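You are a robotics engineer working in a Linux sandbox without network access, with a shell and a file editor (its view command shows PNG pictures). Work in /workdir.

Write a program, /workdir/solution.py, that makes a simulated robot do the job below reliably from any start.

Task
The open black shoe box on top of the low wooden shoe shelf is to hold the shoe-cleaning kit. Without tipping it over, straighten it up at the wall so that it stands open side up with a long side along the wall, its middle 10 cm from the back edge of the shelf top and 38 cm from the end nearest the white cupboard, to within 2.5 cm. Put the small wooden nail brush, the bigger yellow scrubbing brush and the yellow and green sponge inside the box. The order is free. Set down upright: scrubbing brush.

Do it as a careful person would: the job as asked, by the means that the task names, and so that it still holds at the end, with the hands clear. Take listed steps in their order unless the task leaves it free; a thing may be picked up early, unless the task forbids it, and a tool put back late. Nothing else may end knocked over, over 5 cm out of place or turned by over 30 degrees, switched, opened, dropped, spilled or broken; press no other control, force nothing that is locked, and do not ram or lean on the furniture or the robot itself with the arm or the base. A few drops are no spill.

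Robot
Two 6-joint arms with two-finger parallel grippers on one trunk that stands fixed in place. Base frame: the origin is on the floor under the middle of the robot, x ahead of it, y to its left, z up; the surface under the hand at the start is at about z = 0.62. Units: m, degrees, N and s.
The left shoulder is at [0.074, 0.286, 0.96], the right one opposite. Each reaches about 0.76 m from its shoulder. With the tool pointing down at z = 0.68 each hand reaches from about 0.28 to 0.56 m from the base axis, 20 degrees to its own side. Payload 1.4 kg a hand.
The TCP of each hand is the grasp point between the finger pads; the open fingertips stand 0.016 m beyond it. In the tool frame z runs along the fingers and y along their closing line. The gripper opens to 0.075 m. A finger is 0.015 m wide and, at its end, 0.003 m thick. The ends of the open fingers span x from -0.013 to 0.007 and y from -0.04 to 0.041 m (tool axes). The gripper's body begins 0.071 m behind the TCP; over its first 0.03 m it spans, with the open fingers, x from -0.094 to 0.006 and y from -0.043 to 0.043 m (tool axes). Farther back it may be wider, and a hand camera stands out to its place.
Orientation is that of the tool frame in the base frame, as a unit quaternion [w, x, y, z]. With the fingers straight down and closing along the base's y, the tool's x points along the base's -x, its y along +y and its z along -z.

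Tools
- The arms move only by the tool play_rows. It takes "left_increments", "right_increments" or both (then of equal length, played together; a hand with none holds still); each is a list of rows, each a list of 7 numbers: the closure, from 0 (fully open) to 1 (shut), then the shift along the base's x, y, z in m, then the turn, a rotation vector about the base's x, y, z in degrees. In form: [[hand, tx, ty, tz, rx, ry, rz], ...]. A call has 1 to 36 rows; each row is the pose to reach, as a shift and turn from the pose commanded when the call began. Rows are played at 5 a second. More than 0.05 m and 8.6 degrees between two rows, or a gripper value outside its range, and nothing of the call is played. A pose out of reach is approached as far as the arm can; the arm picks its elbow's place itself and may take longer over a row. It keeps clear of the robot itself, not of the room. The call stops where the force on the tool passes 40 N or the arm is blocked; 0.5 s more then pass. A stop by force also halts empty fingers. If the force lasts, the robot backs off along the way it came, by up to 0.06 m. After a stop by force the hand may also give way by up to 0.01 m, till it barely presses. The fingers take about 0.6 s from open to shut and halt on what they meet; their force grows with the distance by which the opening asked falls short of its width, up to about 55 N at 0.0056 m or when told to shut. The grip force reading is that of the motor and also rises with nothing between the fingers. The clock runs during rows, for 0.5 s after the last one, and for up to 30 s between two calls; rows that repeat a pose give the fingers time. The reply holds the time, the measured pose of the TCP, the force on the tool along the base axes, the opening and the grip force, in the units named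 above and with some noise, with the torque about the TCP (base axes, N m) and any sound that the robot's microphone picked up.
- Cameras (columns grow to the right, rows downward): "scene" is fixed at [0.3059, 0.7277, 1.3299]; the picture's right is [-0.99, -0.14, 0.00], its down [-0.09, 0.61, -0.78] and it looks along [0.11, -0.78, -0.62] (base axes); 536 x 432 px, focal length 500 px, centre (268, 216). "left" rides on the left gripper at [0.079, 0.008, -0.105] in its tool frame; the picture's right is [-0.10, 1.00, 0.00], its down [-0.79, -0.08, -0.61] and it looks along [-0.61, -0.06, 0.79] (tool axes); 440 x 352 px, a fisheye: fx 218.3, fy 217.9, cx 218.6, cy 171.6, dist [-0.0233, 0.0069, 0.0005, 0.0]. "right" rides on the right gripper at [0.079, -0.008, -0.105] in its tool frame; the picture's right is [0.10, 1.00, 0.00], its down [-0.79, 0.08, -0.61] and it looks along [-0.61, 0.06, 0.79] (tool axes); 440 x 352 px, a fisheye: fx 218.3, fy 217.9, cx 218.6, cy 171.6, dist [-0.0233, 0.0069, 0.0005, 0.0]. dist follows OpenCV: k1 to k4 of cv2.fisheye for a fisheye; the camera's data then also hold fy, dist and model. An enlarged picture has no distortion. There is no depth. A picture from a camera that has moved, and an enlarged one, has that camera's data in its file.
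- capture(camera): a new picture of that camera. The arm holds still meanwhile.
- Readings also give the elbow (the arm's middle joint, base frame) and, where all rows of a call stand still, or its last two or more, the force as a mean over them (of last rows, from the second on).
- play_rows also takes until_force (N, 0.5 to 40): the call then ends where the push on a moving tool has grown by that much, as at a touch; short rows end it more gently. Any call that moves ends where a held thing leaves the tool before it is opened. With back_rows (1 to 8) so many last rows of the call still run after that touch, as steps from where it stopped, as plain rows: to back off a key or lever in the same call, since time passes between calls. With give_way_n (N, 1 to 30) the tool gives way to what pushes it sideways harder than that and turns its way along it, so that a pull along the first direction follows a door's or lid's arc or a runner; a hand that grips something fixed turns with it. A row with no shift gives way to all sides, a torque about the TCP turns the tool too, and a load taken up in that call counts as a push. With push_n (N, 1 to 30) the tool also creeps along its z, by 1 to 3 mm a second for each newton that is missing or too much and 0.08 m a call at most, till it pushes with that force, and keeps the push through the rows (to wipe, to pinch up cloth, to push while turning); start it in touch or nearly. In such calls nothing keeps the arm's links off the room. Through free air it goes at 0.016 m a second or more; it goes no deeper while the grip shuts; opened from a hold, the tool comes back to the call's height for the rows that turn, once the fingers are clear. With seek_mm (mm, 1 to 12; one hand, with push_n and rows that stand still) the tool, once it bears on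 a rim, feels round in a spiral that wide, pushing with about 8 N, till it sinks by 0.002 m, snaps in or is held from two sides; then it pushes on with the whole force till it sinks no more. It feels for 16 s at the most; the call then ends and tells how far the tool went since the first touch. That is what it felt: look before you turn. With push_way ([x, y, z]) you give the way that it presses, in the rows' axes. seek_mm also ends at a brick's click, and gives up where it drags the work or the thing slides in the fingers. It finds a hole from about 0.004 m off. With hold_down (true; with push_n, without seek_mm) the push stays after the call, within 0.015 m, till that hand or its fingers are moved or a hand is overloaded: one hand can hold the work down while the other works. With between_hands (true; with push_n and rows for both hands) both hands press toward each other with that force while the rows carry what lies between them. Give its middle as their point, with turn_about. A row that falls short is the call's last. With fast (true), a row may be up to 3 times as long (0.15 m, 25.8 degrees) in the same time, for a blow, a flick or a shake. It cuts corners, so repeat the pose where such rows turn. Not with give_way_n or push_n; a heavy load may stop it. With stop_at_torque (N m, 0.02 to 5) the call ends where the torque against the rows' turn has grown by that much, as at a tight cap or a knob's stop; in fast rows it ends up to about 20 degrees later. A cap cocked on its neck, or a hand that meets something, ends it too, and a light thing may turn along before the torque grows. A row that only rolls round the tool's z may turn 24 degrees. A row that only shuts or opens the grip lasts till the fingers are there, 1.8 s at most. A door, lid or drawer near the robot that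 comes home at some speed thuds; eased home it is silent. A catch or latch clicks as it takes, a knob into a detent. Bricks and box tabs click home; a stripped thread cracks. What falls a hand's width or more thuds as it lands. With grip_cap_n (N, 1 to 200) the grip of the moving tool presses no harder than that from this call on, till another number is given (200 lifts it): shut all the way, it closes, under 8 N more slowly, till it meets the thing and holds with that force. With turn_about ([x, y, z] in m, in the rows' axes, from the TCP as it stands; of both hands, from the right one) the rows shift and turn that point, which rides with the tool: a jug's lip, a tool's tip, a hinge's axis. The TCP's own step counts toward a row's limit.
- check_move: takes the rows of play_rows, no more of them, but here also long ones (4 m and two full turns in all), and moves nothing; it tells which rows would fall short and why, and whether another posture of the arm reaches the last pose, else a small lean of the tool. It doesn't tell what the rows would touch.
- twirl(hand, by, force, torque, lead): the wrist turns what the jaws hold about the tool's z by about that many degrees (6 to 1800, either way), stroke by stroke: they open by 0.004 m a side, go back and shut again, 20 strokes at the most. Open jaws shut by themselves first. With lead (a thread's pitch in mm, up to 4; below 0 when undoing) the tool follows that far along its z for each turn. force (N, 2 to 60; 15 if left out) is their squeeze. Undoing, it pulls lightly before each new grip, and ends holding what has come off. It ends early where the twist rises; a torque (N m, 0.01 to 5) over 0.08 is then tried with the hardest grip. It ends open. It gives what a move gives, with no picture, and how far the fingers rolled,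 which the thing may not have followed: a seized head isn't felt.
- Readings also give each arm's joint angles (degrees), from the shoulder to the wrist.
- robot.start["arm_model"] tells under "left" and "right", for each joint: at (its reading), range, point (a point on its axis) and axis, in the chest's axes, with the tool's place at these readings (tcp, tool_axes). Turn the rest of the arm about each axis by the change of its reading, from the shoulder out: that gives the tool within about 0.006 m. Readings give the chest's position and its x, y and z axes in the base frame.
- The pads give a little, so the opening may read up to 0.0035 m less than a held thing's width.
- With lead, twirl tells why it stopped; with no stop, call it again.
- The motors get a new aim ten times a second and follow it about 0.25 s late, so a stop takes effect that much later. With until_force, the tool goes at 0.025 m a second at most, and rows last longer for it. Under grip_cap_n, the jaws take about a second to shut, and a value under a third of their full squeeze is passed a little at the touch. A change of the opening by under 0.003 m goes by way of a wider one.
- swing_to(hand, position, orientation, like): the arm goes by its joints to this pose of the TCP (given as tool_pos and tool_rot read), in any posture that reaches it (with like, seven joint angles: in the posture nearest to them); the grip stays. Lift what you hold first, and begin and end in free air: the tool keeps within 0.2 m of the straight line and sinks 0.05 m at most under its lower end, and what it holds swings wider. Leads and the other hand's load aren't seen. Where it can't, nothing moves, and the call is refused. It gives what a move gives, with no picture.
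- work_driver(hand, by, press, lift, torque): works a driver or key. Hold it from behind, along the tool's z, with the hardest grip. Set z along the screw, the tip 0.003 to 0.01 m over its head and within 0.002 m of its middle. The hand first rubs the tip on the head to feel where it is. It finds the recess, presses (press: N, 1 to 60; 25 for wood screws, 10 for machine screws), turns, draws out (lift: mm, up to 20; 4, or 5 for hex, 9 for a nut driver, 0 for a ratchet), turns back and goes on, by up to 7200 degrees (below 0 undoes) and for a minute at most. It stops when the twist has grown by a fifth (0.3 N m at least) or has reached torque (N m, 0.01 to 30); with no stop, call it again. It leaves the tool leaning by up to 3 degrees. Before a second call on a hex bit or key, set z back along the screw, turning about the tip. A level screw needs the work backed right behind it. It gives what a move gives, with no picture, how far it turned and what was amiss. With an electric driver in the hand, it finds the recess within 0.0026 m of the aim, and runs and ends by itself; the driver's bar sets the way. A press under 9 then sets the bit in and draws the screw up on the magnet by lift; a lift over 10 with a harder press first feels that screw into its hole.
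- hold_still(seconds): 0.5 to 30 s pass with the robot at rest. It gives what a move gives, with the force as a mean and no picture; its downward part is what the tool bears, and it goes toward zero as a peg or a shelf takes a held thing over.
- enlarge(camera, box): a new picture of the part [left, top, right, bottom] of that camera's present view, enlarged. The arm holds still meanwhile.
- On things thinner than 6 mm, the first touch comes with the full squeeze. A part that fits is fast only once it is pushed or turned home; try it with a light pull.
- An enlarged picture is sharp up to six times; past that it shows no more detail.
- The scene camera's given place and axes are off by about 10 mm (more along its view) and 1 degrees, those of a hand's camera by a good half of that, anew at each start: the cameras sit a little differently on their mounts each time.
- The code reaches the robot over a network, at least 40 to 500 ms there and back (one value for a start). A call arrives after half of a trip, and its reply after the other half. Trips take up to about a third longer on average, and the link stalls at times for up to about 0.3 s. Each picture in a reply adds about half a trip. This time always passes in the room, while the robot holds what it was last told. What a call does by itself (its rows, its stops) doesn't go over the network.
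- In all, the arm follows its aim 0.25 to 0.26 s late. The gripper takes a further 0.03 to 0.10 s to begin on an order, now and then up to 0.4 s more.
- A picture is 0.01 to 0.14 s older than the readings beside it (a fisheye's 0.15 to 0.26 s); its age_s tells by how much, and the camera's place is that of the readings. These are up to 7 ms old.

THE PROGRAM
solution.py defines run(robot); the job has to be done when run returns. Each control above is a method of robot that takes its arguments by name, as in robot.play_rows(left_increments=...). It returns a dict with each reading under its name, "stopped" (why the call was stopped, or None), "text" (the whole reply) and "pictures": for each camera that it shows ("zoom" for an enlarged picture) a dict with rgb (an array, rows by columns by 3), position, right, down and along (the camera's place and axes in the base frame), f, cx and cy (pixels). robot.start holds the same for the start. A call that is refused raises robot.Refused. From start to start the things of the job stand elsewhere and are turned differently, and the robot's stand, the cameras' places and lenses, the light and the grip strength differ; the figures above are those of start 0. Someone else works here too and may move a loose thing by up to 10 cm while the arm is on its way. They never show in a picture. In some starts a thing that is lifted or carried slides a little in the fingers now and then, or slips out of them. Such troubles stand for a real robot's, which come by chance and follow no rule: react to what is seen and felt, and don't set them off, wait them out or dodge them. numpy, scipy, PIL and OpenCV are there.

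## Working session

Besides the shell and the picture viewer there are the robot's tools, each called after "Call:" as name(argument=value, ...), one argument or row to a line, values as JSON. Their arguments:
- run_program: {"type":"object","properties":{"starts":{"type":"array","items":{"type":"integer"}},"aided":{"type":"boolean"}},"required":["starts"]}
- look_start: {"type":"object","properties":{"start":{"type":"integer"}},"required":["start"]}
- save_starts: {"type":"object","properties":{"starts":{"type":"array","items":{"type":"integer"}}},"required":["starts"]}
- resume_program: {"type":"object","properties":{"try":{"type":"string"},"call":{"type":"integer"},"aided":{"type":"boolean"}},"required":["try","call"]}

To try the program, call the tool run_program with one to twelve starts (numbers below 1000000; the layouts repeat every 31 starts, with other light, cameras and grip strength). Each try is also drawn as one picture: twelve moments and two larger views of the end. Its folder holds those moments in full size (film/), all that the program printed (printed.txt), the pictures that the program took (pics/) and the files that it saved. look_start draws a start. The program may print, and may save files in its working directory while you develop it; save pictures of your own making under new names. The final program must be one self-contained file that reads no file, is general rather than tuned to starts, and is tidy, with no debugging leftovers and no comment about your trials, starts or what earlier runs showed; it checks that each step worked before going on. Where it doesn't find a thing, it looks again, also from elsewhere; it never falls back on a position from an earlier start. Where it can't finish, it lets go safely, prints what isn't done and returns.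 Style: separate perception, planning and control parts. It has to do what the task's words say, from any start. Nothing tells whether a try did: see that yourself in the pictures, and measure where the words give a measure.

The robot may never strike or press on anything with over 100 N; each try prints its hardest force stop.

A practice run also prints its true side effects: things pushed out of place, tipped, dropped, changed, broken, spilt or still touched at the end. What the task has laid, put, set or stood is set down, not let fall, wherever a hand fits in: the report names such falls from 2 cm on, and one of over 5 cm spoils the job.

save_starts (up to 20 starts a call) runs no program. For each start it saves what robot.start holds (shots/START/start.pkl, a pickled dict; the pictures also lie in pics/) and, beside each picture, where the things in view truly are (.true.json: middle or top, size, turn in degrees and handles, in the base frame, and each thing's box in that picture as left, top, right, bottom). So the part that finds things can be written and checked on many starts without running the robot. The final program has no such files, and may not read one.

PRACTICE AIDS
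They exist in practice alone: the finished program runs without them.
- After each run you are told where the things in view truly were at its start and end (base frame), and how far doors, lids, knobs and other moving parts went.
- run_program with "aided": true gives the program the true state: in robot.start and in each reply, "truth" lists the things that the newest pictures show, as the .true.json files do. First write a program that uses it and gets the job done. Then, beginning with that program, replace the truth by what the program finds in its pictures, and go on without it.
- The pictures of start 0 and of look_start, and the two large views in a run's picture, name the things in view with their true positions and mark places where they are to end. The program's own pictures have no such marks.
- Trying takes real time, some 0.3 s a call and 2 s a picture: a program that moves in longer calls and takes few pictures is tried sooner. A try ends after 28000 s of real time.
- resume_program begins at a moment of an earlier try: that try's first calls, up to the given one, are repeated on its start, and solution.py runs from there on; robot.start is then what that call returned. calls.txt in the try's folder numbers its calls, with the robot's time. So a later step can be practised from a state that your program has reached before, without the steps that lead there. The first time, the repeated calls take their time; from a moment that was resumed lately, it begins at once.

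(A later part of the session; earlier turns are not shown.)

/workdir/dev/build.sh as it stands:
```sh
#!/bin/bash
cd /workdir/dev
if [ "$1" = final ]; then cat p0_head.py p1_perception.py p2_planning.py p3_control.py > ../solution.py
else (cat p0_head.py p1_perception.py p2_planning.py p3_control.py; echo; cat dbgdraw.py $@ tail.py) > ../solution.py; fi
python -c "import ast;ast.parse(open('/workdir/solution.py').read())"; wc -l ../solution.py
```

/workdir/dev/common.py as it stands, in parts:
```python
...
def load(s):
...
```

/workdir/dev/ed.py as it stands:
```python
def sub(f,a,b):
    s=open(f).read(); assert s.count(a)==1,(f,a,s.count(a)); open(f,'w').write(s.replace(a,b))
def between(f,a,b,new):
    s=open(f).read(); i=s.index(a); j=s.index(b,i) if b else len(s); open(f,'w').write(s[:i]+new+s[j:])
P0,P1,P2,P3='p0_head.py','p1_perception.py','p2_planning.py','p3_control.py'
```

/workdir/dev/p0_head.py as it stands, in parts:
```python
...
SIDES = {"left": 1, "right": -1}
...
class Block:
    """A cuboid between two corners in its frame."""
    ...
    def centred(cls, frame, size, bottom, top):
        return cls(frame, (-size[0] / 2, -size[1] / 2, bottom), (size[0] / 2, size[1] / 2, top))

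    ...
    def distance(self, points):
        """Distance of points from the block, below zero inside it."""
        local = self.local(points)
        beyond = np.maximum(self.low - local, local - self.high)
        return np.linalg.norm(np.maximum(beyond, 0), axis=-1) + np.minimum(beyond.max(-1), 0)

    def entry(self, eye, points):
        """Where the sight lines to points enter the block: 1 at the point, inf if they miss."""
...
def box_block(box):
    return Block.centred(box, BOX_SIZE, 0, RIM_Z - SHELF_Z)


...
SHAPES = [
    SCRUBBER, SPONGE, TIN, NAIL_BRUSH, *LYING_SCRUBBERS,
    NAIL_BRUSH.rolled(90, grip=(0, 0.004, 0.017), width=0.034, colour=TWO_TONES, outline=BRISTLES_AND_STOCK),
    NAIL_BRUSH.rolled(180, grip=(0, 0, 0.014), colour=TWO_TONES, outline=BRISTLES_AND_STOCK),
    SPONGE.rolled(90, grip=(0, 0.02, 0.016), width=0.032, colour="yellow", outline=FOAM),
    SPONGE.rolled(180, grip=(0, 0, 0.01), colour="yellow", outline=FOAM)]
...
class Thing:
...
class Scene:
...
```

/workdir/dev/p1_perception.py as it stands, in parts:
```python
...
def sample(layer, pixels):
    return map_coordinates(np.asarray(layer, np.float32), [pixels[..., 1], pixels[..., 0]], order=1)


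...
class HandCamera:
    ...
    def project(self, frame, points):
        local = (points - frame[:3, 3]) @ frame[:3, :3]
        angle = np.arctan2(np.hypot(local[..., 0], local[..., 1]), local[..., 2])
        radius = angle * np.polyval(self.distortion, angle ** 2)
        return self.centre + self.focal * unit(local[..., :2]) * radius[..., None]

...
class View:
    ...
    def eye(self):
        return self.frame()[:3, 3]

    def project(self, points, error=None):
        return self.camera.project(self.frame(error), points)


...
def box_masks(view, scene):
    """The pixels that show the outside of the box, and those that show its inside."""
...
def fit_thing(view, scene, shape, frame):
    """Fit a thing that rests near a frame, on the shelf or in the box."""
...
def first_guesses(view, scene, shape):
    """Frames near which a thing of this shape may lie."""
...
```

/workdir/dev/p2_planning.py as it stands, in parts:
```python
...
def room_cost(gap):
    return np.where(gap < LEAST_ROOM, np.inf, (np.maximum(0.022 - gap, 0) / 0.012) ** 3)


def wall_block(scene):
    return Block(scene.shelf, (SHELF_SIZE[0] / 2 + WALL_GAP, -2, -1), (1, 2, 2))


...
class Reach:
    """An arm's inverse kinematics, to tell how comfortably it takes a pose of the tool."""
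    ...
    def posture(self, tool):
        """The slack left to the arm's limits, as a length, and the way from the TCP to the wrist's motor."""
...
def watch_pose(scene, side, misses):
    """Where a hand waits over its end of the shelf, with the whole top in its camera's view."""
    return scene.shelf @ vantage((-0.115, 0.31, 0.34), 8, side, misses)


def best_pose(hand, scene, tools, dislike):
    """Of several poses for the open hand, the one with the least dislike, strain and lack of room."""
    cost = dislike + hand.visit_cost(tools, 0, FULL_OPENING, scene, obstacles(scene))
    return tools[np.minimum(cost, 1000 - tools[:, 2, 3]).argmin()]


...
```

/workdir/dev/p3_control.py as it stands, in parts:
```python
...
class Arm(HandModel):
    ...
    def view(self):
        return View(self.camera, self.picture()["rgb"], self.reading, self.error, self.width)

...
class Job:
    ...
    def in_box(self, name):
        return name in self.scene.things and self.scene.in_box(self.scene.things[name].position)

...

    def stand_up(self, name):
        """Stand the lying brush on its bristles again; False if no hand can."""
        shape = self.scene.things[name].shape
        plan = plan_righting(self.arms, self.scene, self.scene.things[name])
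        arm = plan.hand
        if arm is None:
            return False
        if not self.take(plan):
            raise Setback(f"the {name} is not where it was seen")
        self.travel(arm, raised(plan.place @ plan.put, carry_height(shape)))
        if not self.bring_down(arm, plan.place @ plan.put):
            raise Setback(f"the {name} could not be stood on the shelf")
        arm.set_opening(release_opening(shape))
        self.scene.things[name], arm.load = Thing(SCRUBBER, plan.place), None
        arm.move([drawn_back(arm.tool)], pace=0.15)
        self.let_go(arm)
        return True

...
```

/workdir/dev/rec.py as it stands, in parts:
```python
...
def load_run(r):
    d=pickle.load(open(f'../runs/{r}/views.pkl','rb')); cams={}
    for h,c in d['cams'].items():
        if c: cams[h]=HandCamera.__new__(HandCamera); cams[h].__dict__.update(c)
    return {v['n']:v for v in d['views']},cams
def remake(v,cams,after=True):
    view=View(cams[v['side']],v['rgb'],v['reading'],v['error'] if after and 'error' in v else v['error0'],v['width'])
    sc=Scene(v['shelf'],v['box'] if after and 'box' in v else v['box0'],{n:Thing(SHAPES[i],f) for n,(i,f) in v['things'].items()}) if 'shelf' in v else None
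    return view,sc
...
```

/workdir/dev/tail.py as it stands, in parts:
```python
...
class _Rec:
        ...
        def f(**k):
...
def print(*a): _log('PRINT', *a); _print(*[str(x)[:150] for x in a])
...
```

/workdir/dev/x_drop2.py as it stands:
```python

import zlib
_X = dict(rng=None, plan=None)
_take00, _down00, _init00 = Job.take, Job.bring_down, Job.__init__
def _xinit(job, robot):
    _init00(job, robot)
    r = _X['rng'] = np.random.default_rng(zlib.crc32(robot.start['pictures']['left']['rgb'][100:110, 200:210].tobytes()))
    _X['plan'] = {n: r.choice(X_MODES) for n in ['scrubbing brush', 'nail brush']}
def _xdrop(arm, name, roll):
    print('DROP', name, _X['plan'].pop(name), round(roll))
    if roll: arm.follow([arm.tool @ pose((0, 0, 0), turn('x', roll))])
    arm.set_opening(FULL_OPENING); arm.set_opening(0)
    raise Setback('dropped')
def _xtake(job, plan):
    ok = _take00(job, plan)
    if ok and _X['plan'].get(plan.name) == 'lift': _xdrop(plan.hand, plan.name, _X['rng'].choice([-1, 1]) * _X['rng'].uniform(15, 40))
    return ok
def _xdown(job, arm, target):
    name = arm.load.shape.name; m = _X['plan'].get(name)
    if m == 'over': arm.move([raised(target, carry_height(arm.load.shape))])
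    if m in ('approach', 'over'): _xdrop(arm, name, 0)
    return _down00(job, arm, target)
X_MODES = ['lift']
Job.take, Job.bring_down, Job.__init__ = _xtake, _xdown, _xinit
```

```bash
cd /workdir/runs; sed -n '/^#106 /,/^#111 /p' 029_start135/log.txt | sed -E 's/pack>//; s/ agree//' | cut -c1-125; grep -B6 "^#217" 029_start135/log.txt | grep "^#" | cut -c1-100; python - <<'E'
import pickle,re,numpy as np
np.set_printoptions(precision=3,suppress=True,linewidth=200)
r='029_start135';d=pickle.load(open(f'{r}/views.pkl','rb'));ns=[int(m.group(1)) for m in re.finditer(r'^#(\d+)',open(f'{r}/log.txt').read(),re.M)]
last={}
for n,m in zip(ns,d['moves']):
    last[m['side']]=m
    if n in(112,175,218): print(n,m['q'],m['rows'][-1],'left',last['left']['T'][:3,3],last['left']['q'])
E
cd ../dev; python rec.py 029_start135 177 215 216
```

```text
#106 303s travel r n7 g1.00  p(375 -56 808) 85/1/-0 F(4 3 -2) w35.2/39  
  #108 look e(-0 1 -2|2.2 1.5 -1.0) e(6 -12 -1|-0.6 2.2 3.7) 0.98 0.88 box (0 -0 0d)
#109 306s bring_down r n11 g1.00  p(384 48 810) 85/11/-3 F(-5 -6 -0) w35.2/39  
  #110 look e(-0 1 -2|2.2 1.4 -1.1) 0.95 0.70 box (0 -0 0d) STAYS True
  #111 look e(9 -13 -1|-1.0 1.7 3.9) 0.95 0.93 box (0 -0 0d)
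#112 307s bring_down r n9 g1.00  p(385 49 810) 85/11/-3 F(-1 -2 -0) w35.2/39  
#113 308s bring_down r n10 g1.00  p(385 49 810) 85/11/-3 F(-2 -4 -0) w35.2/39  
#114 310s bring_down r n4 g1.00  p(385 49 810) 85/11/-3 F(-3 -3 1) w35.2/39  
PRINT Setback: the nail brush could not be set down in the box.
#115 311s let_go r n4 g1.00  p(385 49 810) 85/11/-3 F(-4 -4 -1) w35.2/39  
#116 315s let_go>travel r n14 g1.00  p(482 -195 788) 11/17/1 F(3 1 -2) w35.2/39  
#117 318s let_go r n9 g1.00  p(488 -197 710) 10/19/1 F(-3 -0 1) w35.2/38  
#118 320s let_go r n7 g1.00  p(486 -198 662) 10/18/1 F(-4 -0 2) w35.2/39  
#119 322s let_go r n5 g1.00  p(486 -198 646) 10/18/1 F(-3 -1 5) w35.2/39  
#120 323s let_go>release r n3 g0.33  p(488 -197 646) 10/19/1 F(-3 -0 4) w50.2/0  
#121 325s let_go>release r n4 g0.33  p(486 -198 648) 10/18/1 F(4 1 -4) w50.2/0  
  #122 look e(5 -8 -1|-0.8 2.9 4.1) 0.26 0.00 box (0 -0 0d) | refit nai 0.90 (-7 3)
#123 327s let_go>release r n4 g0.33  p(487 -199 652) 10/18/1 F(3 0 -4) w50.2/0  
#124 328s let_go>release r n4 g0.33  p(486 -199 659) 10/18/1 F(2 2 -2) w50.2/0  
#125 330s let_go>release r n4 g0.33  p(486 -202 671) 10/18/1 F(1 1 -3) w50.2/0  
#126 332s let_go>release r n6 g0.33  p(489 -200 709) 10/18/1 F(3 1 -3) w50.2/0  
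  #127 look e(2 -7 -3|-1.0 2.4 3.8) 0.70 0.41 box (0 -0 0d) | refit nai 0.80 (-7 7)
#128 335s let_go>release r n7 g0.33  p(486 -201 796) 10/17/1 F(1 -0 -3) w50.2/0  
#129 336s let_go>release r n3 g0.00  p(488 -200 799) 10/18/1 F(4 1 -1) w75.0/0  
#130 339s survey>withdraw>travel r n12 g0.00  p(361 -404 961) -4/10/1 F(-1 1 -4) w75.0/0  
  #132 look e(-0 1 -2|2.1 1.4 -1.0) e(-0 2 -4|1.3 1.6 3.2) 0.93 0.78 box (-0 1 0d) | nai7 0.92 (3 0 2d) | pol2 1.00 (535 -421
#133 357s take>travel r n13 g0.00  p(441 -218 708) 12/34/7 F(-3 -1 3) w75.0/0  
  #134 look e(-0 -6 -4|-1.7 1.4 2.7) 0.79 0.62 box (-0 1 0d) | nai7 0.94 (4 1 0d)
#135 362s take r n6 g0.20  p(486 -199 710) 11/35/10 F(-3 -1 0) w60.2/0  
#136 364s take r n4 g0.20  p(480 -200 695) 11/33/11 F(-2 0 3) w60.2/0  
#137 365s take r n4 g0.20  p(482 -199 684) 11/34/11 F(-4 -0 3) w60.2/0  
  #138 look e(0 -6 -4|-1.8 1.6 2.6) 0.24 0.00 box (-0 1 0d) | nai7 0.93 (4 0 -0d)
#139 370s take r n4 g0.20  p(483 -200 674) 11/34/10 F(-2 0 2) w60.2/0  
#140 372s take r n4 g0.20  p(483 -200 660) 10/34/10 F(-2 -1 4) w60.2/0  
#141 373s take r n4 g0.20  p(484 -201 651) 10/34/10 F(-2 1 3) w60.2/0  
#142 375s take r n3 g1.00 grip_=40 p(484 -201 650) 10/34/10 F(-3 0 2) w35.4/38  
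#143 378s take r n10 g1.00  p(476 -203 786) 10/32/10 F(-2 0 -4) w35.4/38  
#144 382s travel r n17 g1.00  p(406 -116 831) 100/27/7 F(-4 -1 -0) w35.2/38  
  #146 look e(-1 2 -2|2.1 1.4 -0.9) e(4 -6 -1|0.3 0.8 2.2) 0.94 0.80 box (-0 1 0d)
#147 386s bring_down r n11 g1.00  p(373 60 798) 101/31/8 F(-7 -6 -0) w35.2/37  
  #148 look e(-0 2 -2|2.1 1.4 -0.9) 0.95 0.80 box (-0 1 0d) STAYS True
  #149 look e(8 -8 -3|-0.4 0.7 2.4) 0.61 0.42 box (-0 1 0d)
#150 389s bring_down r n5 g1.00  p(372 68 781) 101/32/8 F(0 -0 1) w35.2/37  
#151 391s bring_down r n6 g1.00  p(368 65 745) 101/32/8 F(-0 1 1) w35.2/37  
#152 393s bring_down r n6 g1.00  p(363 63 695) 101/32/9 F(-4 -3 1) w35.2/37  
#153 395s bring_down r n5 g1.00  p(369 67 669) 101/33/8 F(-2 -2 1) w35.2/37  
  #154 look e(-0 2 -1|2.1 1.4 -0.9) 0.90 0.80 box (-0 1 0d) STAYS True
#155 397s bring_down r n5 g1.00  p(367 65 655) 101/32/9 F(-2 -3 3) w35.2/38  
#156 398s release r n3 g0.33  p(368 65 654) 101/32/8 F(-4 -3 2) w50.2/0  
#157 400s release r n4 g0.33  p(367 64 658) 101/32/9 F(3 3 -4) w50.2/0  
  #158 look e(8 -8 -3|-0.4 0.7 2.4) 0.00 0.00 box (-0 1 0d) | refit nai 0.00 (0 0)
#159 402s release r n4 g0.33  p(366 61 660) 101/32/9 F(-0 -0 -2) w50.2/0  
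#160 403s release r n4 g0.33  p(372 64 668) 101/32/9 F(-0 0 -2) w50.2/0  
#161 405s release r n4 g0.33  p(374 68 682) 101/33/8 F(4 4 -4) w50.2/0  
#162 407s release r n6 g0.33  p(372 66 719) 101/33/8 F(3 2 -2) w50.2/0  
  #163 look e(8 -9 -5|-1.1 0.6 2.4) 1.00 1.00 box (-0 1 0d) | refit nai 0.89 (-2 3)
#164 410s release r n7 g0.33  p(370 64 798) 101/32/9 F(0 -1 -3) w50.2/0  
#165 411s release r n3 g0.00  p(370 63 798) 101/32/9 F(-0 -0 -3) w75.0/0  
#166 416s survey>withdraw>travel r n18 g0.00  p(355 -397 974) -2/10/0 F(-3 1 -2) w75.0/0  
  #168 look e(-0 2 -1|2.1 1.4 -0.9) e(-0 2 -3|1.4 1.5 3.4) 0.95 0.80 box (-1 1 0d) | pol2 1.00 (535 -421 11d)
#169 421s slide_box>travel r n17 g0.00  p(331 38 802) 84/9/-2 F(-3 -4 0) w75.0/0  
  #171 look e(-0 2 -1|2.1 1.5 -0.7) e(10 -7 -4|-2.0 0.8 3.6) 0.80 0.52 box (-1 7 0d)
#172 424s slide_box r n5 g0.52  p(323 56 785) 85/12/-1 F(-0 -0 2) w36.0/0  
#173 425s slide_box r n5 g0.52  p(320 53 762) 85/12/-1 F(-0 -0 2) w36.0/0  
#174 427s slide_box r n5 g0.52  p(318 54 741) 85/12/-0 F(-1 -1 2) w36.0/0  
#175 429s slide_box r n5 g0.52  p(316 52 717) 85/11/-0 F(-2 -3 1) w36.0/0  
#176 432s slide_box r n3 g1.00 grip_=40 p(317 53 716) 85/12/-0 F(-3 -3 1) w2.6/36  
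  #177 look e(0 1 -1|2.2 1.5 -0.7) 0.50 0.86 box (1 7 0d) STAYS False
PRINT Setback: the box has moved.
#178 434s let_go r n3 g0.60  p(317 53 717) 85/12/-0 F(-2 -4 1) w29.6/0  
#179 435s let_go r n7 g0.60  p(315 48 778) 85/10/0 F(3 4 -3) w29.6/0  
#180 437s let_go r n3 g0.00  p(317 50 781) 85/11/0 F(2 3 -1) w75.0/0  
#181 442s survey>withdraw>travel r n18 g0.00  p(350 -403 968) -3/10/2 F(-3 3 -1) w75.0/0  
  #183 look e(0 2 -1|2.2 1.5 -0.8) e(-1 4 -1|1.2 1.4 3.2) 0.94 0.80 box (-0 2 0d) | pol2 1.00 (535 -421 5d)
#184 447s slide_box>travel r n17 g0.00  p(332 39 800) 84/9/-2 F(-1 -2 -0) w75.0/0  
  #186 look e(0 1 -1|2.1 1.6 -0.7) e(10 -7 -3|-2.0 1.2 3.5) 0.81 0.48 box (-0 9 -0d)
#187 449s slide_box r n6 g0.52  p(330 46 796) 84/10/-2 F(4 2 -1) w40.1/0  
#188 451s slide_box r n6 g0.52  p(318 58 761) 84/12/-1 F(-0 -1 1) w36.0/0  
#189 453s slide_box r n5 g0.52  p(319 59 741) 84/12/-1 F(0 -0 1) w36.0/0  
#190 455s slide_box r n5 g0.52  p(318 58 719) 84/12/-1 F(-1 -1 1) w36.0/0  
#191 457s slide_box r n3 g1.00 grip_=40 p(316 56 716) 84/12/-1 F(1 -0 1) w2.6/36  
  #192 look e(0 1 -1|2.2 1.6 -0.6) 0.45 0.83 box (1 9 -0d) STAYS False
PRINT Setback: the box has moved.
#193 459s let_go r n3 g0.60  p(317 56 716) 84/12/-1 F(-0 0 1) w29.6/0  
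#194 461s let_go r n7 g0.60  p(314 52 772) 85/11/-0 F(1 -0 -2) w29.6/0  
#195 463s let_go r n3 g0.00  p(313 52 774) 84/11/0 F(-1 -1 -2) w75.0/0  
#196 467s survey>withdraw>travel r n18 g0.00  p(353 -401 968) -3/10/1 F(-3 2 -2) w75.0/0  
  #198 look e(-1 2 -1|2.2 1.4 -0.8) e(-2 5 1|0.9 1.4 3.2) 0.96 0.78 box (-1 3 -0d) | pol2 1.00 (536 -420 4d)
#199 472s slide_box>travel r n17 g0.00  p(330 38 799) 84/9/-2 F(-2 -4 1) w75.0/0  
  #201 look e(-1 1 -1|2.2 1.4 -0.7) e(10 -6 -2|-2.1 1.5 3.2) 0.83 0.68 box (-1 11 -0d)
#202 475s slide_box r n6 g0.52  p(328 48 793) 84/11/-2 F(-4 -4 2) w36.0/0  
#203 477s slide_box r n6 g0.52  p(317 59 761) 85/12/-1 F(1 0 2) w36.0/0  
#204 479s slide_box r n5 g0.52  p(317 60 737) 85/12/-1 F(1 0 1) w36.0/0  
#205 480s slide_box r n5 g0.52  p(316 60 718) 85/12/-1 F(-1 -1 1) w36.0/0  
#206 483s slide_box r n3 g1.00 grip_=40 p(316 60 716) 85/12/-1 F(-2 -2 1) w2.6/36  
  #207 look e(-1 1 -1|2.2 1.5 -0.7) 0.45 0.83 box (0 11 -0d) STAYS False
PRINT Setback: the box has moved.
#208 485s let_go r n3 g0.60  p(316 60 716) 84/13/-1 F(0 0 0) w29.6/0  
#209 487s let_go r n7 g0.60  p(312 53 769) 85/11/-0 F(-1 -2 -3) w29.6/0  
#210 488s let_go r n3 g0.00  p(313 55 771) 85/11/-1 F(2 1 -2) w75.0/0  
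#211 493s survey>withdraw>travel r n18 g0.00  p(350 -401 968) -3/11/2 F(-3 2 -2) w75.0/0  
  #213 look e(-2 2 -1|2.1 1.4 -0.8) e(-4 7 2|0.7 1.2 3.1) 0.96 0.80 box (-1 4 -0d) | pol2 1.00 (536 -420 6d)
#214 498s slide_box>travel r n17 g0.00  p(333 38 795) 84/9/-2 F(-1 -1 1) w75.0/0  
  #216 look e(-1 2 -1|2.2 1.4 -0.7) e(8 -8 -2|-2.1 1.2 3.3) 0.95 0.91 box (-1 10 -0d)
#217 501s slide_box r n6 g0.52  p(325 50 786) 85/11/-1 F(-5 -6 1) w36.6/0  
#218 502s slide_box r n5 g0.52  p(324 50 785) 85/11/-1 F(-2 -5 1) w36.6/0  
PRINT Setback: the fingers did not get round the box's wall.
#219 503s let_go r n4 g0.52  p(324 50 785) 85/11/-1 F(-2 -4 0) w36.6/0  
#220 504s let_go r n3 g0.00  p(324 50 785) 85/11/-1 F(-2 -3 0) w75.0/0  
#221 508s survey>withdraw>travel r n17 g0.00  p(350 -403 956) -3/9/2 F(-3 2 -2) w75.0/0  
  #223 look e(-2 2 -1|2.1 1.3 -0.9) e(-5 6 2|1.0 1.2 3.1) 0.95 0.78 box (-2 4 -0d) | pol2 1.00 (535 -420 3d)
#224 514s slide_box>travel l n17 g0.00  p(329 49 801) -91/32/2 F(-3 4 1) w75.0/0  
  #226 look e(4 3 -2|2.8 -0.1 0.2) e(-4 6 1|1.0 1.3 3.1) 0.93 0.71 box (-2 4 0d)
#227 516s slide_box l n5 g0.52  p(323 40 779) -92/33/0 F(0 1 2) w36.6/0  
#228 518s slide_box l n5 g0.52  p(320 43 759) -92/33/-0 F(-1 0 2) w36.6/0  
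#229 520s slide_box l n5 g0.52  p(323 41 738) -92/33/0 F(-1 0 3) w36.6/0  
#230 522s slide_box l n5 g0.52  p(319 43 718) -92/33/-0 F(-3 1 2) w36.6/0  
#231 524s slide_box l n3 g1.00 grip_=40 p(320 43 718) -92/33/-0 F(-2 2 3) w2.6/35  
  #232 look e(-3 6 1|1.0 1.2 3.1) 0.86 0.67 box (-1 5 0d) STAYS True
#233 530s slide_box l n20 g1.00  p(419 -93 721) -90/33/-1 F(-5 6 2) w2.6/35  
#234 532s slide_box l n6 g1.00  p(436 -110 720) -90/33/-0 F(-10 10 4) w2.6/35  
#235 534s slide_box>let_go l n3 g0.60  p(438 -110 721) -89/33/-0 F(0 -0 1) w29.6/0  
#236 536s slide_box>let_go l n7 g0.60  p(432 -106 777) -90/32/-1 F(5 -3 -3) w29.6/0  
#237 538s slide_box>let_go l n3 g0.00  p(432 -107 778) -90/32/-2 F(0 1 -3) w75.0/0  
#238 542s survey>withdraw>travel l n17 g0.00  p(361 200 968) -1/8/-2 F(2 -0 -2) w75.0/0  
#239 544s survey>withdraw>travel r n4 g0.00  p(363 -415 960) -3/9/-0 F(-4 2 -2) w75.0/0  
  #241 look e(-1 1 -2|2.1 1.6 -1.0) e(-2 7 0|1.0 1.5 3.2) 0.98 0.89 box (-1 1 0d) | pol2 1.00 (535 -421 -1d)
#242 548s search>travel l n11 g0.00  p(460 3 836) 2/13/-3 F(-6 5 -0) w75.0/0  
  #243 look e(1 5 -3|2.7 1.0 -0.6) 0.94 0.71 box (-1 1 0d) | nai7 0.68 (40 88 -20d) | scr0 1.00 (-1 1 -1d) | spo1 1.00 (-1 1 
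#244 553s search>withdraw>travel l n11 g0.00  p(362 202 956) 1/9/-2 F(4 -2 2) w75.0/0  
  #246 look e(-0 2 -2|2.2 1.6 -1.0) e(-2 6 -0|1.0 1.5 3.1) 0.98 0.89 box (-1 1 0d) | pol2 1.00 (535 -421 0d)
PRINT Done.
#209 487s let_go r n7 g0.60  p(312 53 769) 85/11/-0 F(-1 -2 -3) w29.6/0  
#210 488s let_go r n3 g0.00  p(313 55 771) 85/11/-1 F(2 1 -2) w75.0/0  
#211 493s survey>withdraw>travel r n18 g0.00  p(350 -401 968) -3/11/2 F(-3 2 -2) w75.0/0  
#214 498s slide_box>travel r n17 g0.00  p(333 38 795) 84/9/-2 F(-1 -1 1) w75.0/0  
#217 501s slide_box r n6 g0.52  p(325 50 786) 85/11/-1 F(-5 -6 1) w36.6/0  
112 [48.7, 51.6, 0.0, 68.2, 50.0, 85.9, -35.8] [ 1.    -0.002  0.076 -0.04   6.524  0.46   0.278] left [0.355 0.199 0.962] [16.2, 10.9, 0.0, 95.9, 65.8, 89.2, 16.3]
175 [54.6, 53.5, 0.0, 88.3, 28.2, 84.2, -29.8] [ 0.52   0.001 -0.    -0.02  -0.303 -0.227 -0.032] left [0.355 0.199 0.962] [16.2, 10.9, 0.0, 95.9, 65.8, 89.2, 16.3]
218 [54.2, 45.8, 0.0, 84.9, 39.3, 85.5, -30.3] [ 0.52  -0.007  0.009 -0.027  1.269  0.16  -0.341] left [0.355 0.199 0.962] [16.2, 10.9, 0.0, 95.9, 65.8, 89.2, 16.3]
```

View /workdir/view/m.png

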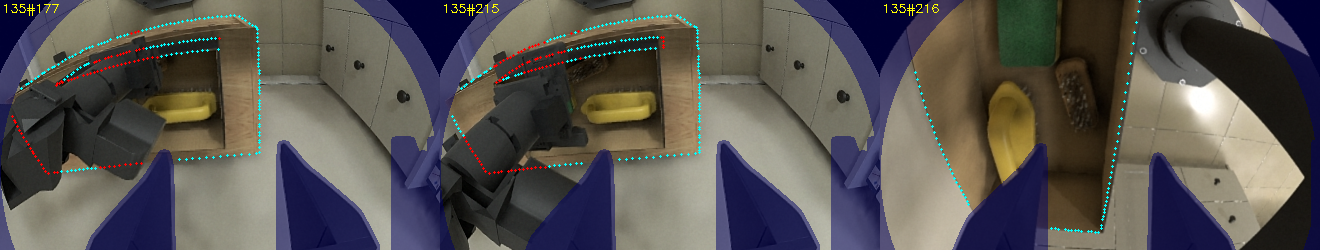

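```bash
cd /workdir/dev; cat > t_other.py <<'E'
from rec import *
import re
o=[]
for r in sorted(sum([glob.glob(f'../runs/{a}_*') for a in sys.argv[1:]],[])):
    d=pickle.load(open(f'{r}/views.pkl','rb')); v=d['views'][-1]; sc=Scene(v['shelf'],v['box'],{}); ch=np.array(d['start']['chest position'])
    R={s:Reach(d['start']['arm_model'][s],ch) for s in SIDES}
    ns=[int(m.group(1)) for m in re.finditer(r'^#(\d+)',open(f'{r}/log.txt').read(),re.M)]; w=[]
    for n,m in zip(ns,d['moves']):
        if 'begin' in m['where']: continue
        mo=R[m['side']].posture(m['T'])[1]+m['T'][:3,3]
        oth=watch_pose(sc,'left' if m['side']=='right' else 'right',0)
        w.append((Block(oth,(-0.095,-0.06,-0.26),(0.095,0.06,0.016)).distance(mo)-0.045,r[8:],n))
    o+=sorted(w)[:1]+[x for x in w if '029' in r and x[2] in(112,218,175,148,172)]
print(' '.join('%s#%d:%.0f'%(b,c,1000*a) for a,b,c in sorted(o)[:16]))
E
python t_other.py 020 023 025 026 029; sed -n '/^class HandModel/,/def wariness/p' p2_planning.py | tail -8
```

```text
029_start135#203:-1 029_start135#172:3 026_start129#82:3 029_start135#218:5 029_start135#112:8 026_start128#63:16 029_start135#175:22 025_start131#81:37 020_start79#65:41 023_start110#68:41 023_start104#64:49 026_start126#63:52 025_start135#64:54 025_start69#66:55 023_start108#127:57 020_start77#59:59
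    def strain(self, tool, scene):
        """A cost that grows toward the end of the arm's reach and with its wrist near the wall."""
        slack, motor = self.reach.posture(self.as_read(tool))
        motor = tool[..., :3, 3] + motor @ Rotation.from_rotvec(self.error[3:], degrees=True).as_matrix().T
        return (np.where(slack < 0, np.inf, (np.maximum(0.03 - slack, 0) / 0.022) ** 2)
                + room_cost(wall_block(scene).distance(motor) - self.MOTOR_RADIUS))

    def wariness(self, tools):
```

```bash
cd /workdir/dev; python - <<'E'
from ed import *
sub(P2,'''and with its wrist near the wall."""
''',''', and with its wrist near the wall or the waiting hand."""
''')
sub(P2,"arm's reach , and","arm's reach, and")
sub(P2,'''                + room_cost(wall_block(scene).distance(motor) - self.MOTOR_RADIUS))
''','''                + room_cost(wall_block(scene).distance(motor) - self.MOTOR_RADIUS)
                + room_cost((waiting_block(scene, self.side).distance(motor) - self.MOTOR_RADIUS) / 2))
''')
sub(P2,'''def best_pose(hand''','''def waiting_block(scene, side):
    """The space that the other hand takes up while the one on this side works."""
    other, = set(SIDES) - {side}
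    return Block.centred(watch_pose(scene, other, 0), (0.2, 0.136), -0.26, 0.024)


def best_pose(hand''')
E
awk 'length>120{print FILENAME": "FNR}' p?_*.py; OMP_NUM_THREADS=1 python t_fetch2.py 026 | cut -c1-170; ./build.sh x_drop2.py
```

```text
126 sp 88/1.0 | na 118/1.1 | sc 123/1.3
127 sp 130/0.8 | na 140/0.3 | sc 117/0.6
128 sp 118/0.6 | na 123/2.1 | sc 121/0.5 | sc 116/0.5
129 sp 104/0.3 | na 138/0.6 | sc* 78/0.6 F(-14 -40) 118/0.6 4s | sc 118/0.6
130 sp* 125/3.0 F(-38 0) 125/2.6 1s | sp 125/2.6 | na 132/0.7 | sc 91/0.6
132 sp 108/0.4 | na 187/0.6 | sc 120/0.4
133 sp 113/1.4 | na 181/3.4 | sc 97/1.2
134 sp* 117/1.8 F(-58 0) 117/1.0 3s | sp 117/1.0 | sp 118/1.0 | na 124/0.6 | sc* 74/0.7 F(0 -40) 134/1.2 6s | sc 114/1.5
136 sp* 126/2.4 F(-20 -0) 126/2.4 7s | sp 126/2.4 | na 115/1.3 | sc* 58/0.4 F(-1 -80) 115/0.6 4s | sc 119/0.6
137 sp 127/1.4 | na 124/0.6 | sc 98/0.6
138 sp* 95/2.8 F(-67 0) 95/1.5 5s | sp 95/1.3 | na 126/0.6 | sc* 58/0.5 F(3 -40) 118/0.6 3s | sc 117/0.7
74 sp* 125/2.4 F(-21 -0) 125/2.4 5s | sp 125/2.4 | na 115/1.2 | na* none F(-1 40) 118/2.3 2s | na 120/2.6 | sc* 38/2.1 F(-0 -120) 117/0.9 2s | sc 119/1.1
1991 ../solution.py
```

Call:
run_program(
  starts=[128,129,139,140],
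  aided=true,
)

```text
start 128: the program ran to its end; ended at 344 s after 218 calls; force stops 0; side effects: nail brush tipped; scrubber tipped; scrubber was dropped, not set down; picture: runs/030_start128/film.png
truly, at the start (base frame, m): shoe box middle [0.425, -0.044, 0.678], turned 105.0 degrees; shoe shelf top top [0.475, -0.1, 0.62], turned -90.0 degrees; nail brush middle [0.379, -0.269, 0.637], turned -9.0 degrees; shoe box top [0.425, -0.044, 0.624], turned 105.0 degrees; scrubbing brush middle [0.517, 0.233, 0.662], turned -19.0 degrees; sponge middle [0.434, -0.394, 0.636]
truly, at the end (base frame, m): shoe box middle [0.532, -0.104, 0.678], turned 91.0 degrees; shoe shelf top top [0.475, -0.1, 0.62], turned -90.0 degrees; nail brush middle [0.498, -0.052, 0.642], turned 91.0 degrees; shoe box top [0.532, -0.104, 0.624], turned 91.0 degrees; scrubbing brush middle [0.519, 0.25, 0.645], turned -76.0 degrees; sponge middle [0.529, -0.197, 0.64]; neutral polish lid middle [0.57, -0.392, 0.639], turned 0.0 degrees; neutral shoe polish tin middle [0.57, -0.392, 0.63], turned 0.0 degrees
truly, parts that move: shoe dryer door turns from 0 (shut) to 110 (open) degrees: 0 at the start, 0 to 0 on the way, 0 at the end; shoe dryer knob turns from 0 (shut) to 90 (open) degrees: 0 at the start, 0 to 0 on the way, 0 at the end; pedal bin lid turns from 0 (shut) to 94 (open) degrees: -0 at the start, -0 to -0 on the way, -0 at the end
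DROP nail brush lift 34
Setback: dropped.
Setback: stopped in row 11 (right hand): the held thing left the tool; the commanded pose is now the measured one.
DROP scrubbing brush lift 38
Setback: dropped.
Not done: the scrubbing brush is not set down in the box.

start 129: the program ran to its end; ended at 408 s after 219 calls; force stops 0; side effects: scrubber tipped; scrubber on the floor; scrubber was dropped, not set down; picture: runs/030_start129/film.png
truly, at the start (base frame, m): shoe box middle [0.389, -0.022, 0.678], turned 105.0 degrees; shoe shelf top top [0.425, -0.1, 0.62], turned -90.0 degrees; nail brush middle [0.403, -0.265, 0.637], turned 74.0 degrees; shoe box top [0.389, -0.022, 0.624], turned 105.0 degrees; scrubbing brush middle [0.395, 0.236, 0.662], turned 0.0 degrees; sponge middle [0.31, -0.334, 0.636]; neutral polish lid middle [0.52, -0.377, 0.639], turned 0.0 degrees; neutral shoe polish tin middle [0.52, -0.377, 0.63], turned 0.0 degrees
truly, at the end (base frame, m): shoe box middle [0.478, -0.104, 0.678], turned 89.0 degrees; nail brush middle [0.45, -0.077, 0.641], turned 89.0 degrees; shoe box top [0.478, -0.104, 0.624], turned 89.0 degrees; scrubbing brush middle [0.263, 0.52, 0.026], turned 26.0 degrees; sponge middle [0.481, -0.195, 0.64]; neutral polish lid middle [0.521, -0.378, 0.639], turned 0.0 degrees; neutral shoe polish tin middle [0.521, -0.378, 0.63], turned 0.0 degrees
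truly, parts that move: shoe dryer door turns from 0 (shut) to 110 (open) degrees: 0 at the start, 0 to 0 on the way, 0 at the end; shoe dryer knob turns from 0 (shut) to 90 (open) degrees: 0 at the start, 0 to 0 on the way, 0 at the end; pedal bin lid turns from 0 (shut) to 94 (open) degrees: -0 at the start, -0 to -0 on the way, -0 at the end
DROP nail brush lift 16
Setback: dropped.
DROP scrubbing brush lift 29
Setback: dropped.
Not done: the scrubbing brush is not set down in the box.

start 139: the program ran to its end; ended at 377 s after 228 calls; force stops 0; side effects: scrubber on the floor; scrubber was dropped, not set down; picture: runs/030_start139/film.png
truly, at the start (base frame, m): shoe box middle [0.433, 0.008, 0.678], turned 105.0 degrees; shoe shelf top top [0.425, -0.05, 0.62], turned -90.0 degrees; nail brush middle [0.321, -0.242, 0.637], turned -40.0 degrees; shoe box top [0.433, 0.008, 0.624], turned 105.0 degrees; scrubbing brush middle [0.392, 0.259, 0.662], turned -175.0 degrees; sponge middle [0.378, -0.36, 0.636]; neutral polish lid middle [0.486, -0.37, 0.639], turned 0.0 degrees; neutral shoe polish tin middle [0.486, -0.37, 0.63], turned 0.0 degrees
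truly, at the end (base frame, m): shoe box middle [0.485, -0.06, 0.678], turned 91.0 degrees; nail brush middle [0.454, -0.03, 0.641], turned 90.0 degrees; shoe box top [0.485, -0.06, 0.624], turned 91.0 degrees; sponge middle [0.455, -0.147, 0.64]; neutral polish lid middle [0.486, -0.37, 0.639], turned 0.0 degrees; neutral shoe polish tin middle [0.486, -0.37, 0.63], turned 0.0 degrees
truly, parts that move: pedal bin lid turns from 0 (shut) to 94 (open) degrees: -0 at the start, -0 to -0 on the way, -0 at the end
DROP nail brush lift -20
Setback: dropped.
Setback: the nail brush is out of view.
Setback: the nail brush is out of view.
DROP scrubbing brush lift 31
Setback: dropped.
Not done: the scrubbing brush is not set down in the box.

start 140: the program ran to its end; ended at 1006 s after 455 calls; force stops 0; side effects: nail brush tipped; scrubber tipped; picture: runs/030_start140/film.png
truly, at the start (base frame, m): shoe box middle [0.444, -0.008, 0.678], turned 105.0 degrees; shoe shelf top top [0.475, -0.1, 0.62], turned -90.0 degrees; nail brush middle [0.349, -0.259, 0.637], turned -98.0 degrees; shoe box top [0.444, -0.008, 0.624], turned 105.0 degrees; scrubbing brush middle [0.423, 0.238, 0.662], turned -167.0 degrees; sponge middle [0.359, -0.387, 0.636]; shoe dryer knob middle [0.493, 0.686, 0.829], turned to 0.0 degrees (shut 0.0, open 90.0); shoe dryer door middle [0.432, 0.701, 0.985], turned to 0.0 degrees (shut 0.0, open 110.0); shoe drying cabinet middle [0.42, 0.882, 0.951], turned 0.0 degrees; top right shoe care cupboard drawer middle [0.44, 0.817, 0.63], slid to 0.0 (shut 0.0, open 0.348)
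truly, at the end (base frame, m): shoe box middle [0.535, -0.107, 0.678], turned 89.0 degrees; nail brush middle [0.496, -0.051, 0.642], turned 88.0 degrees; shoe box top [0.535, -0.107, 0.624], turned 89.0 degrees; scrubbing brush middle [0.44, 0.093, 0.646], turned 180.0 degrees; sponge middle [0.518, -0.203, 0.64]; neutral polish lid middle [0.57, -0.386, 0.639], turned 0.0 degrees; neutral shoe polish tin middle [0.57, -0.386, 0.63], turned 0.0 degrees
truly, parts that move: shoe dryer knob turns from 0 (shut) to 90 (open) degrees: 0 at the start, 0 to 0 on the way, 0 at the end; shoe dryer door turns from 0 (shut) to 110 (open) degrees: 0 at the start, 0 to 0 on the way, 0 at the end; top right shoe care cupboard drawer slides from 0 (shut) to 348 (open) mm: 0 at the start, 0 to 0 on the way, 0 at the end; pedal bin lid turns from 0 (shut) to 94 (open) degrees: -0 at the start, -0 to -0 on the way, -0 at the end
DROP nail brush lift -30
Setback: dropped.
Not seen: the box.
Not seen: the box.
DROP scrubbing brush lift 17
Setback: dropped.
Setback: the scrubbing brush could not be stood on the shelf.
Setback: the scrubbing brush is out of view.
Setback: the scrubbing brush is out of view.
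Setback: the scrubbing brush is out of view.
Setback: the nail brush is not where it was seen.
Setback: the nail brush is not where it was seen.
Setback: the nail brush is not where it was seen.
Setback: the nail brush is not where it was seen.
Not done: the nail brush is not set down in the box; the scrubbing brush is not set down in the box.
```

```bash
cd /workdir/runs; F() { sed -E 's/e\([^)]*\) ?//g; s/pack>//; s/ agree.*box \([^)]*\)//; s/\| pol2[^|]*//; s/\| spo1[^|]*//; s/stand_up/su/' | cut -c1-100; }; sed -n '/DROP scrub/,$p' 030_start128/log.txt | grep "PRINT\|scr" | F | head -8; sed -n '/DROP scrub/,$p' 030_start140/log.txt | grep "PRINT\|scr\|bring_down [lr]\|grip_" | F | head -22
```

```text
PRINT DROP scrubbing brush lift 38
PRINT Setback: dropped.
  #141 look | scr MISSING | scr MISSING
  #143 look | scr MISSING
  #145 look | scr MISSING
  #147 look | scr MISSING
  #149 look | scr MISSING
  #152 look | scr MISSING
PRINT DROP scrubbing brush lift 17
PRINT Setback: dropped.
  #223 look | scr MISSING | scr MISSING
  #225 look | scr MISSING
  #227 look | scr5 0.64 (0 1 2d)
  #230 look | scr5 0.78 (-2 -1 -2d)
  #234 look | scr5 0.71 (-0 -3 -3d)
#238 425s su>take l n3 g1.00 grip_=50 p(449 122 657) -8/31/3 F(-3 2 2) w36.1/51  
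#241 433s su>bring_down l n4 g1.00  p(461 195 814) 13/21/-72 F(-1 -0 1) w35.9/51  
#243 435s su>bring_down l n4 g1.00  p(461 195 814) 13/21/-72 F(-1 -0 2) w35.9/52  
PRINT Setback: the scrubbing brush could not be stood on the shelf.
  #251 look | refit scr 0.00 (1 3)
  #256 look | refit scr 0.24 (-5 5)
  #261 look | scr MISSING | scr MISSING
  #263 look | scr MISSING
  #265 look | scr5 0.66 (-1 -1 4d)
  #268 look | scr5 0.64 (-1 -2 -1d)
  #272 look | scr MISSING
PRINT Setback: the scrubbing brush is out of view.
  #277 look | scr MISSING | scr MISSING
  #279 look | scr MISSING
  #281 look | scr MISSING
```

```bash
cd /workdir/runs; grep "#242 " 030_start140/log.txt | cut -c1-120; cd ../dev; python rec.py 030_start128 140 145 147 030_start140 222 234 242
```

```text
  #242 look e(1 4 1|-1.2 -1.3 2.3) agree 0.45 0.00 box (-0 8 1d) STAYS False
```

View /workdir/view/m.png

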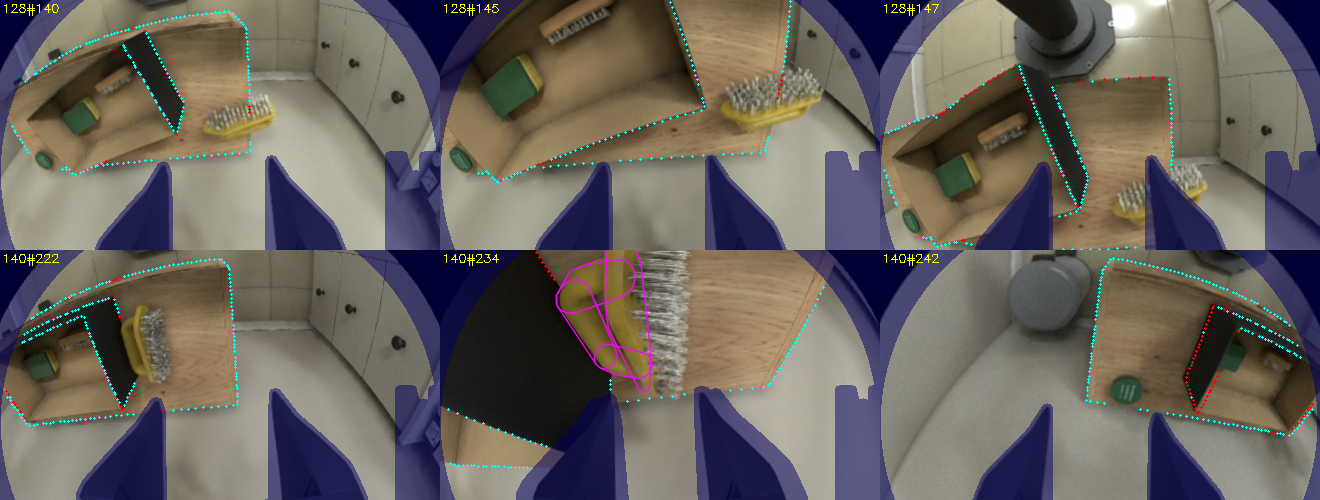

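```bash
cd /workdir/dev; cat > t_lying.py <<'E'
from rec import *
from multiprocessing import Pool
cv2.setNumThreads(0)
NS=[s for s in SHAPES if s.name=='scrubbing brush']
def one(a):
    r,n=a; V,cams=load_run(r); v=V[n]; view,sc=remake(v,cams); t=v['truth']['scrubbing brush']; c=np.array(t['centre'])
    c[:2]+=sc.shelf[:2,3]-np.array(v['truth']['shoe shelf top']['top'][:2]) if 'shoe shelf top' in v['truth'] else 0
    visible = view.clear & ~box_masks(view, sc)[0]
    if not (sample(visible,view.project(c[None]))[0]>0.5 and (sc.in_box(c) or box_block(sc.box).entry(view.eye,c[None])[0]>1)): return None
    res=[]; bad=0
    for s in NS:
        fits=[fit_thing(view,sc,s,p) for p in first_guesses(view,sc,s)]
        bad=max([bad]+[f.score for f in fits if np.linalg.norm((f.position-c)[:2])>=0.09])
        res.append(max(fits,key=lambda f:f.score,default=Thing(s,np.eye(4),0)))
    b=max(res,key=lambda f:f.score)
    return r,n,t.get('tilt',0),[f.score for f in res],1000*np.linalg.norm((b.position-c)[:2]),bad
if __name__=='__main__':
    jobs=[]
    for d in sorted(glob.glob('../runs/*')):
        r=os.path.basename(d)
        if os.environ.get('UP') and r[:3] not in os.environ['UP']: continue
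        try: V,cams=load_run(r); remake(list(V.values())[-1],cams)
        except Exception: continue
        seen=set()
        for n,v in V.items():
            t=v['truth'].get('scrubbing brush')
            if not t or 'error' not in v or v['load'] or 'release' in v['where'] or 'bring' in v['where'] or not 0.6<t['centre'][2]<0.67: continue
            key=(tuple(np.round(np.array(t['centre'])/0.03)),tuple(np.round(v['reading'][:3,3]/0.07)))
            if key in seen or bool(t.get('tilt',0)>60)==bool(os.environ.get('UP')): continue
            seen.add(key); jobs.append((r,n))
    R=[x for x in Pool(4).map(one,jobs) if x]
    if os.environ.get('UP'):
        print(len(R),'lying wins',[(x[0][9:],x[1],np.round(x[3],2)) for x in R if max(x[3][1:])>max(x[3][0],0.62)],'false max %.2f'%max(x[5] for x in R))
    else:
        for r in sorted({x[0] for x in R}):
            print(r[:3]+r[9:],'t%d'%[x for x in R if x[0]==r][0][2],' | '.join('%.0f/%.0f/%.0f e%.0f'%(*(100*np.array(x[3])),x[4]) for x in R if x[0]==r))
        print('found',sum(max(x[3][1:])>max(x[3][0],0.62) and x[4]<15 for x in R),'of',len(R),'false max %.2f'%max(x[5] for x in R))
E
OMP_NUM_THREADS=1 python t_lying.py
```

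```text
00914 t106 46/91/81 e2 | 6/43/0 e5 | 38/92/86 e2 | 14/81/79 e11 | 24/80/65 e1
01214 t106 46/97/83 e2 | 3/41/0 e4 | 34/76/67 e1 | 44/87/77 e1 | 38/65/66 e16 | 40/70/57 e13 | 23/74/66 e2 | 25/79/67 e1 | 47/63/65 e16 | 58/84/81 e16 | 30/85/71 e2 | 36/89/79 e1 | 38/85/80 e1 | 25/34/34 e26 | 40/90/79 e2 | 28/81/71 e2 | 35/75/67 e2 | 31/52/42 e2 | 43/74/75 e23 | 41/93/65 e3 | 42/89/81 e3
01314 t106 46/97/85 e2 | 0/40/0 e4 | 44/93/86 e3 | 39/82/72 e2 | 44/87/70 e3
030128 t108 0/0/0 e32 | 0/0/0 e32 | 0/0/0 e29 | 0/0/0 e575 | 0/0/0 e37 | 0/9/9 e11 | 0/0/0 e41 | 0/0/0 e39 | 0/0/0 e17 | 0/0/0 e38 | 0/0/0 e41
030140 t106 29/30/38 e24 | 0/39/51 e2 | 30/51/78 e2 | 36/56/71 e3 | 29/48/64 e2 | 25/60/74 e2 | 29/76/96 e4 | 0/0/0 e16 | 19/52/51 e12 | 32/26/40 e10 | 22/23/29 e32
found 27 of 53 false max 0.00
```

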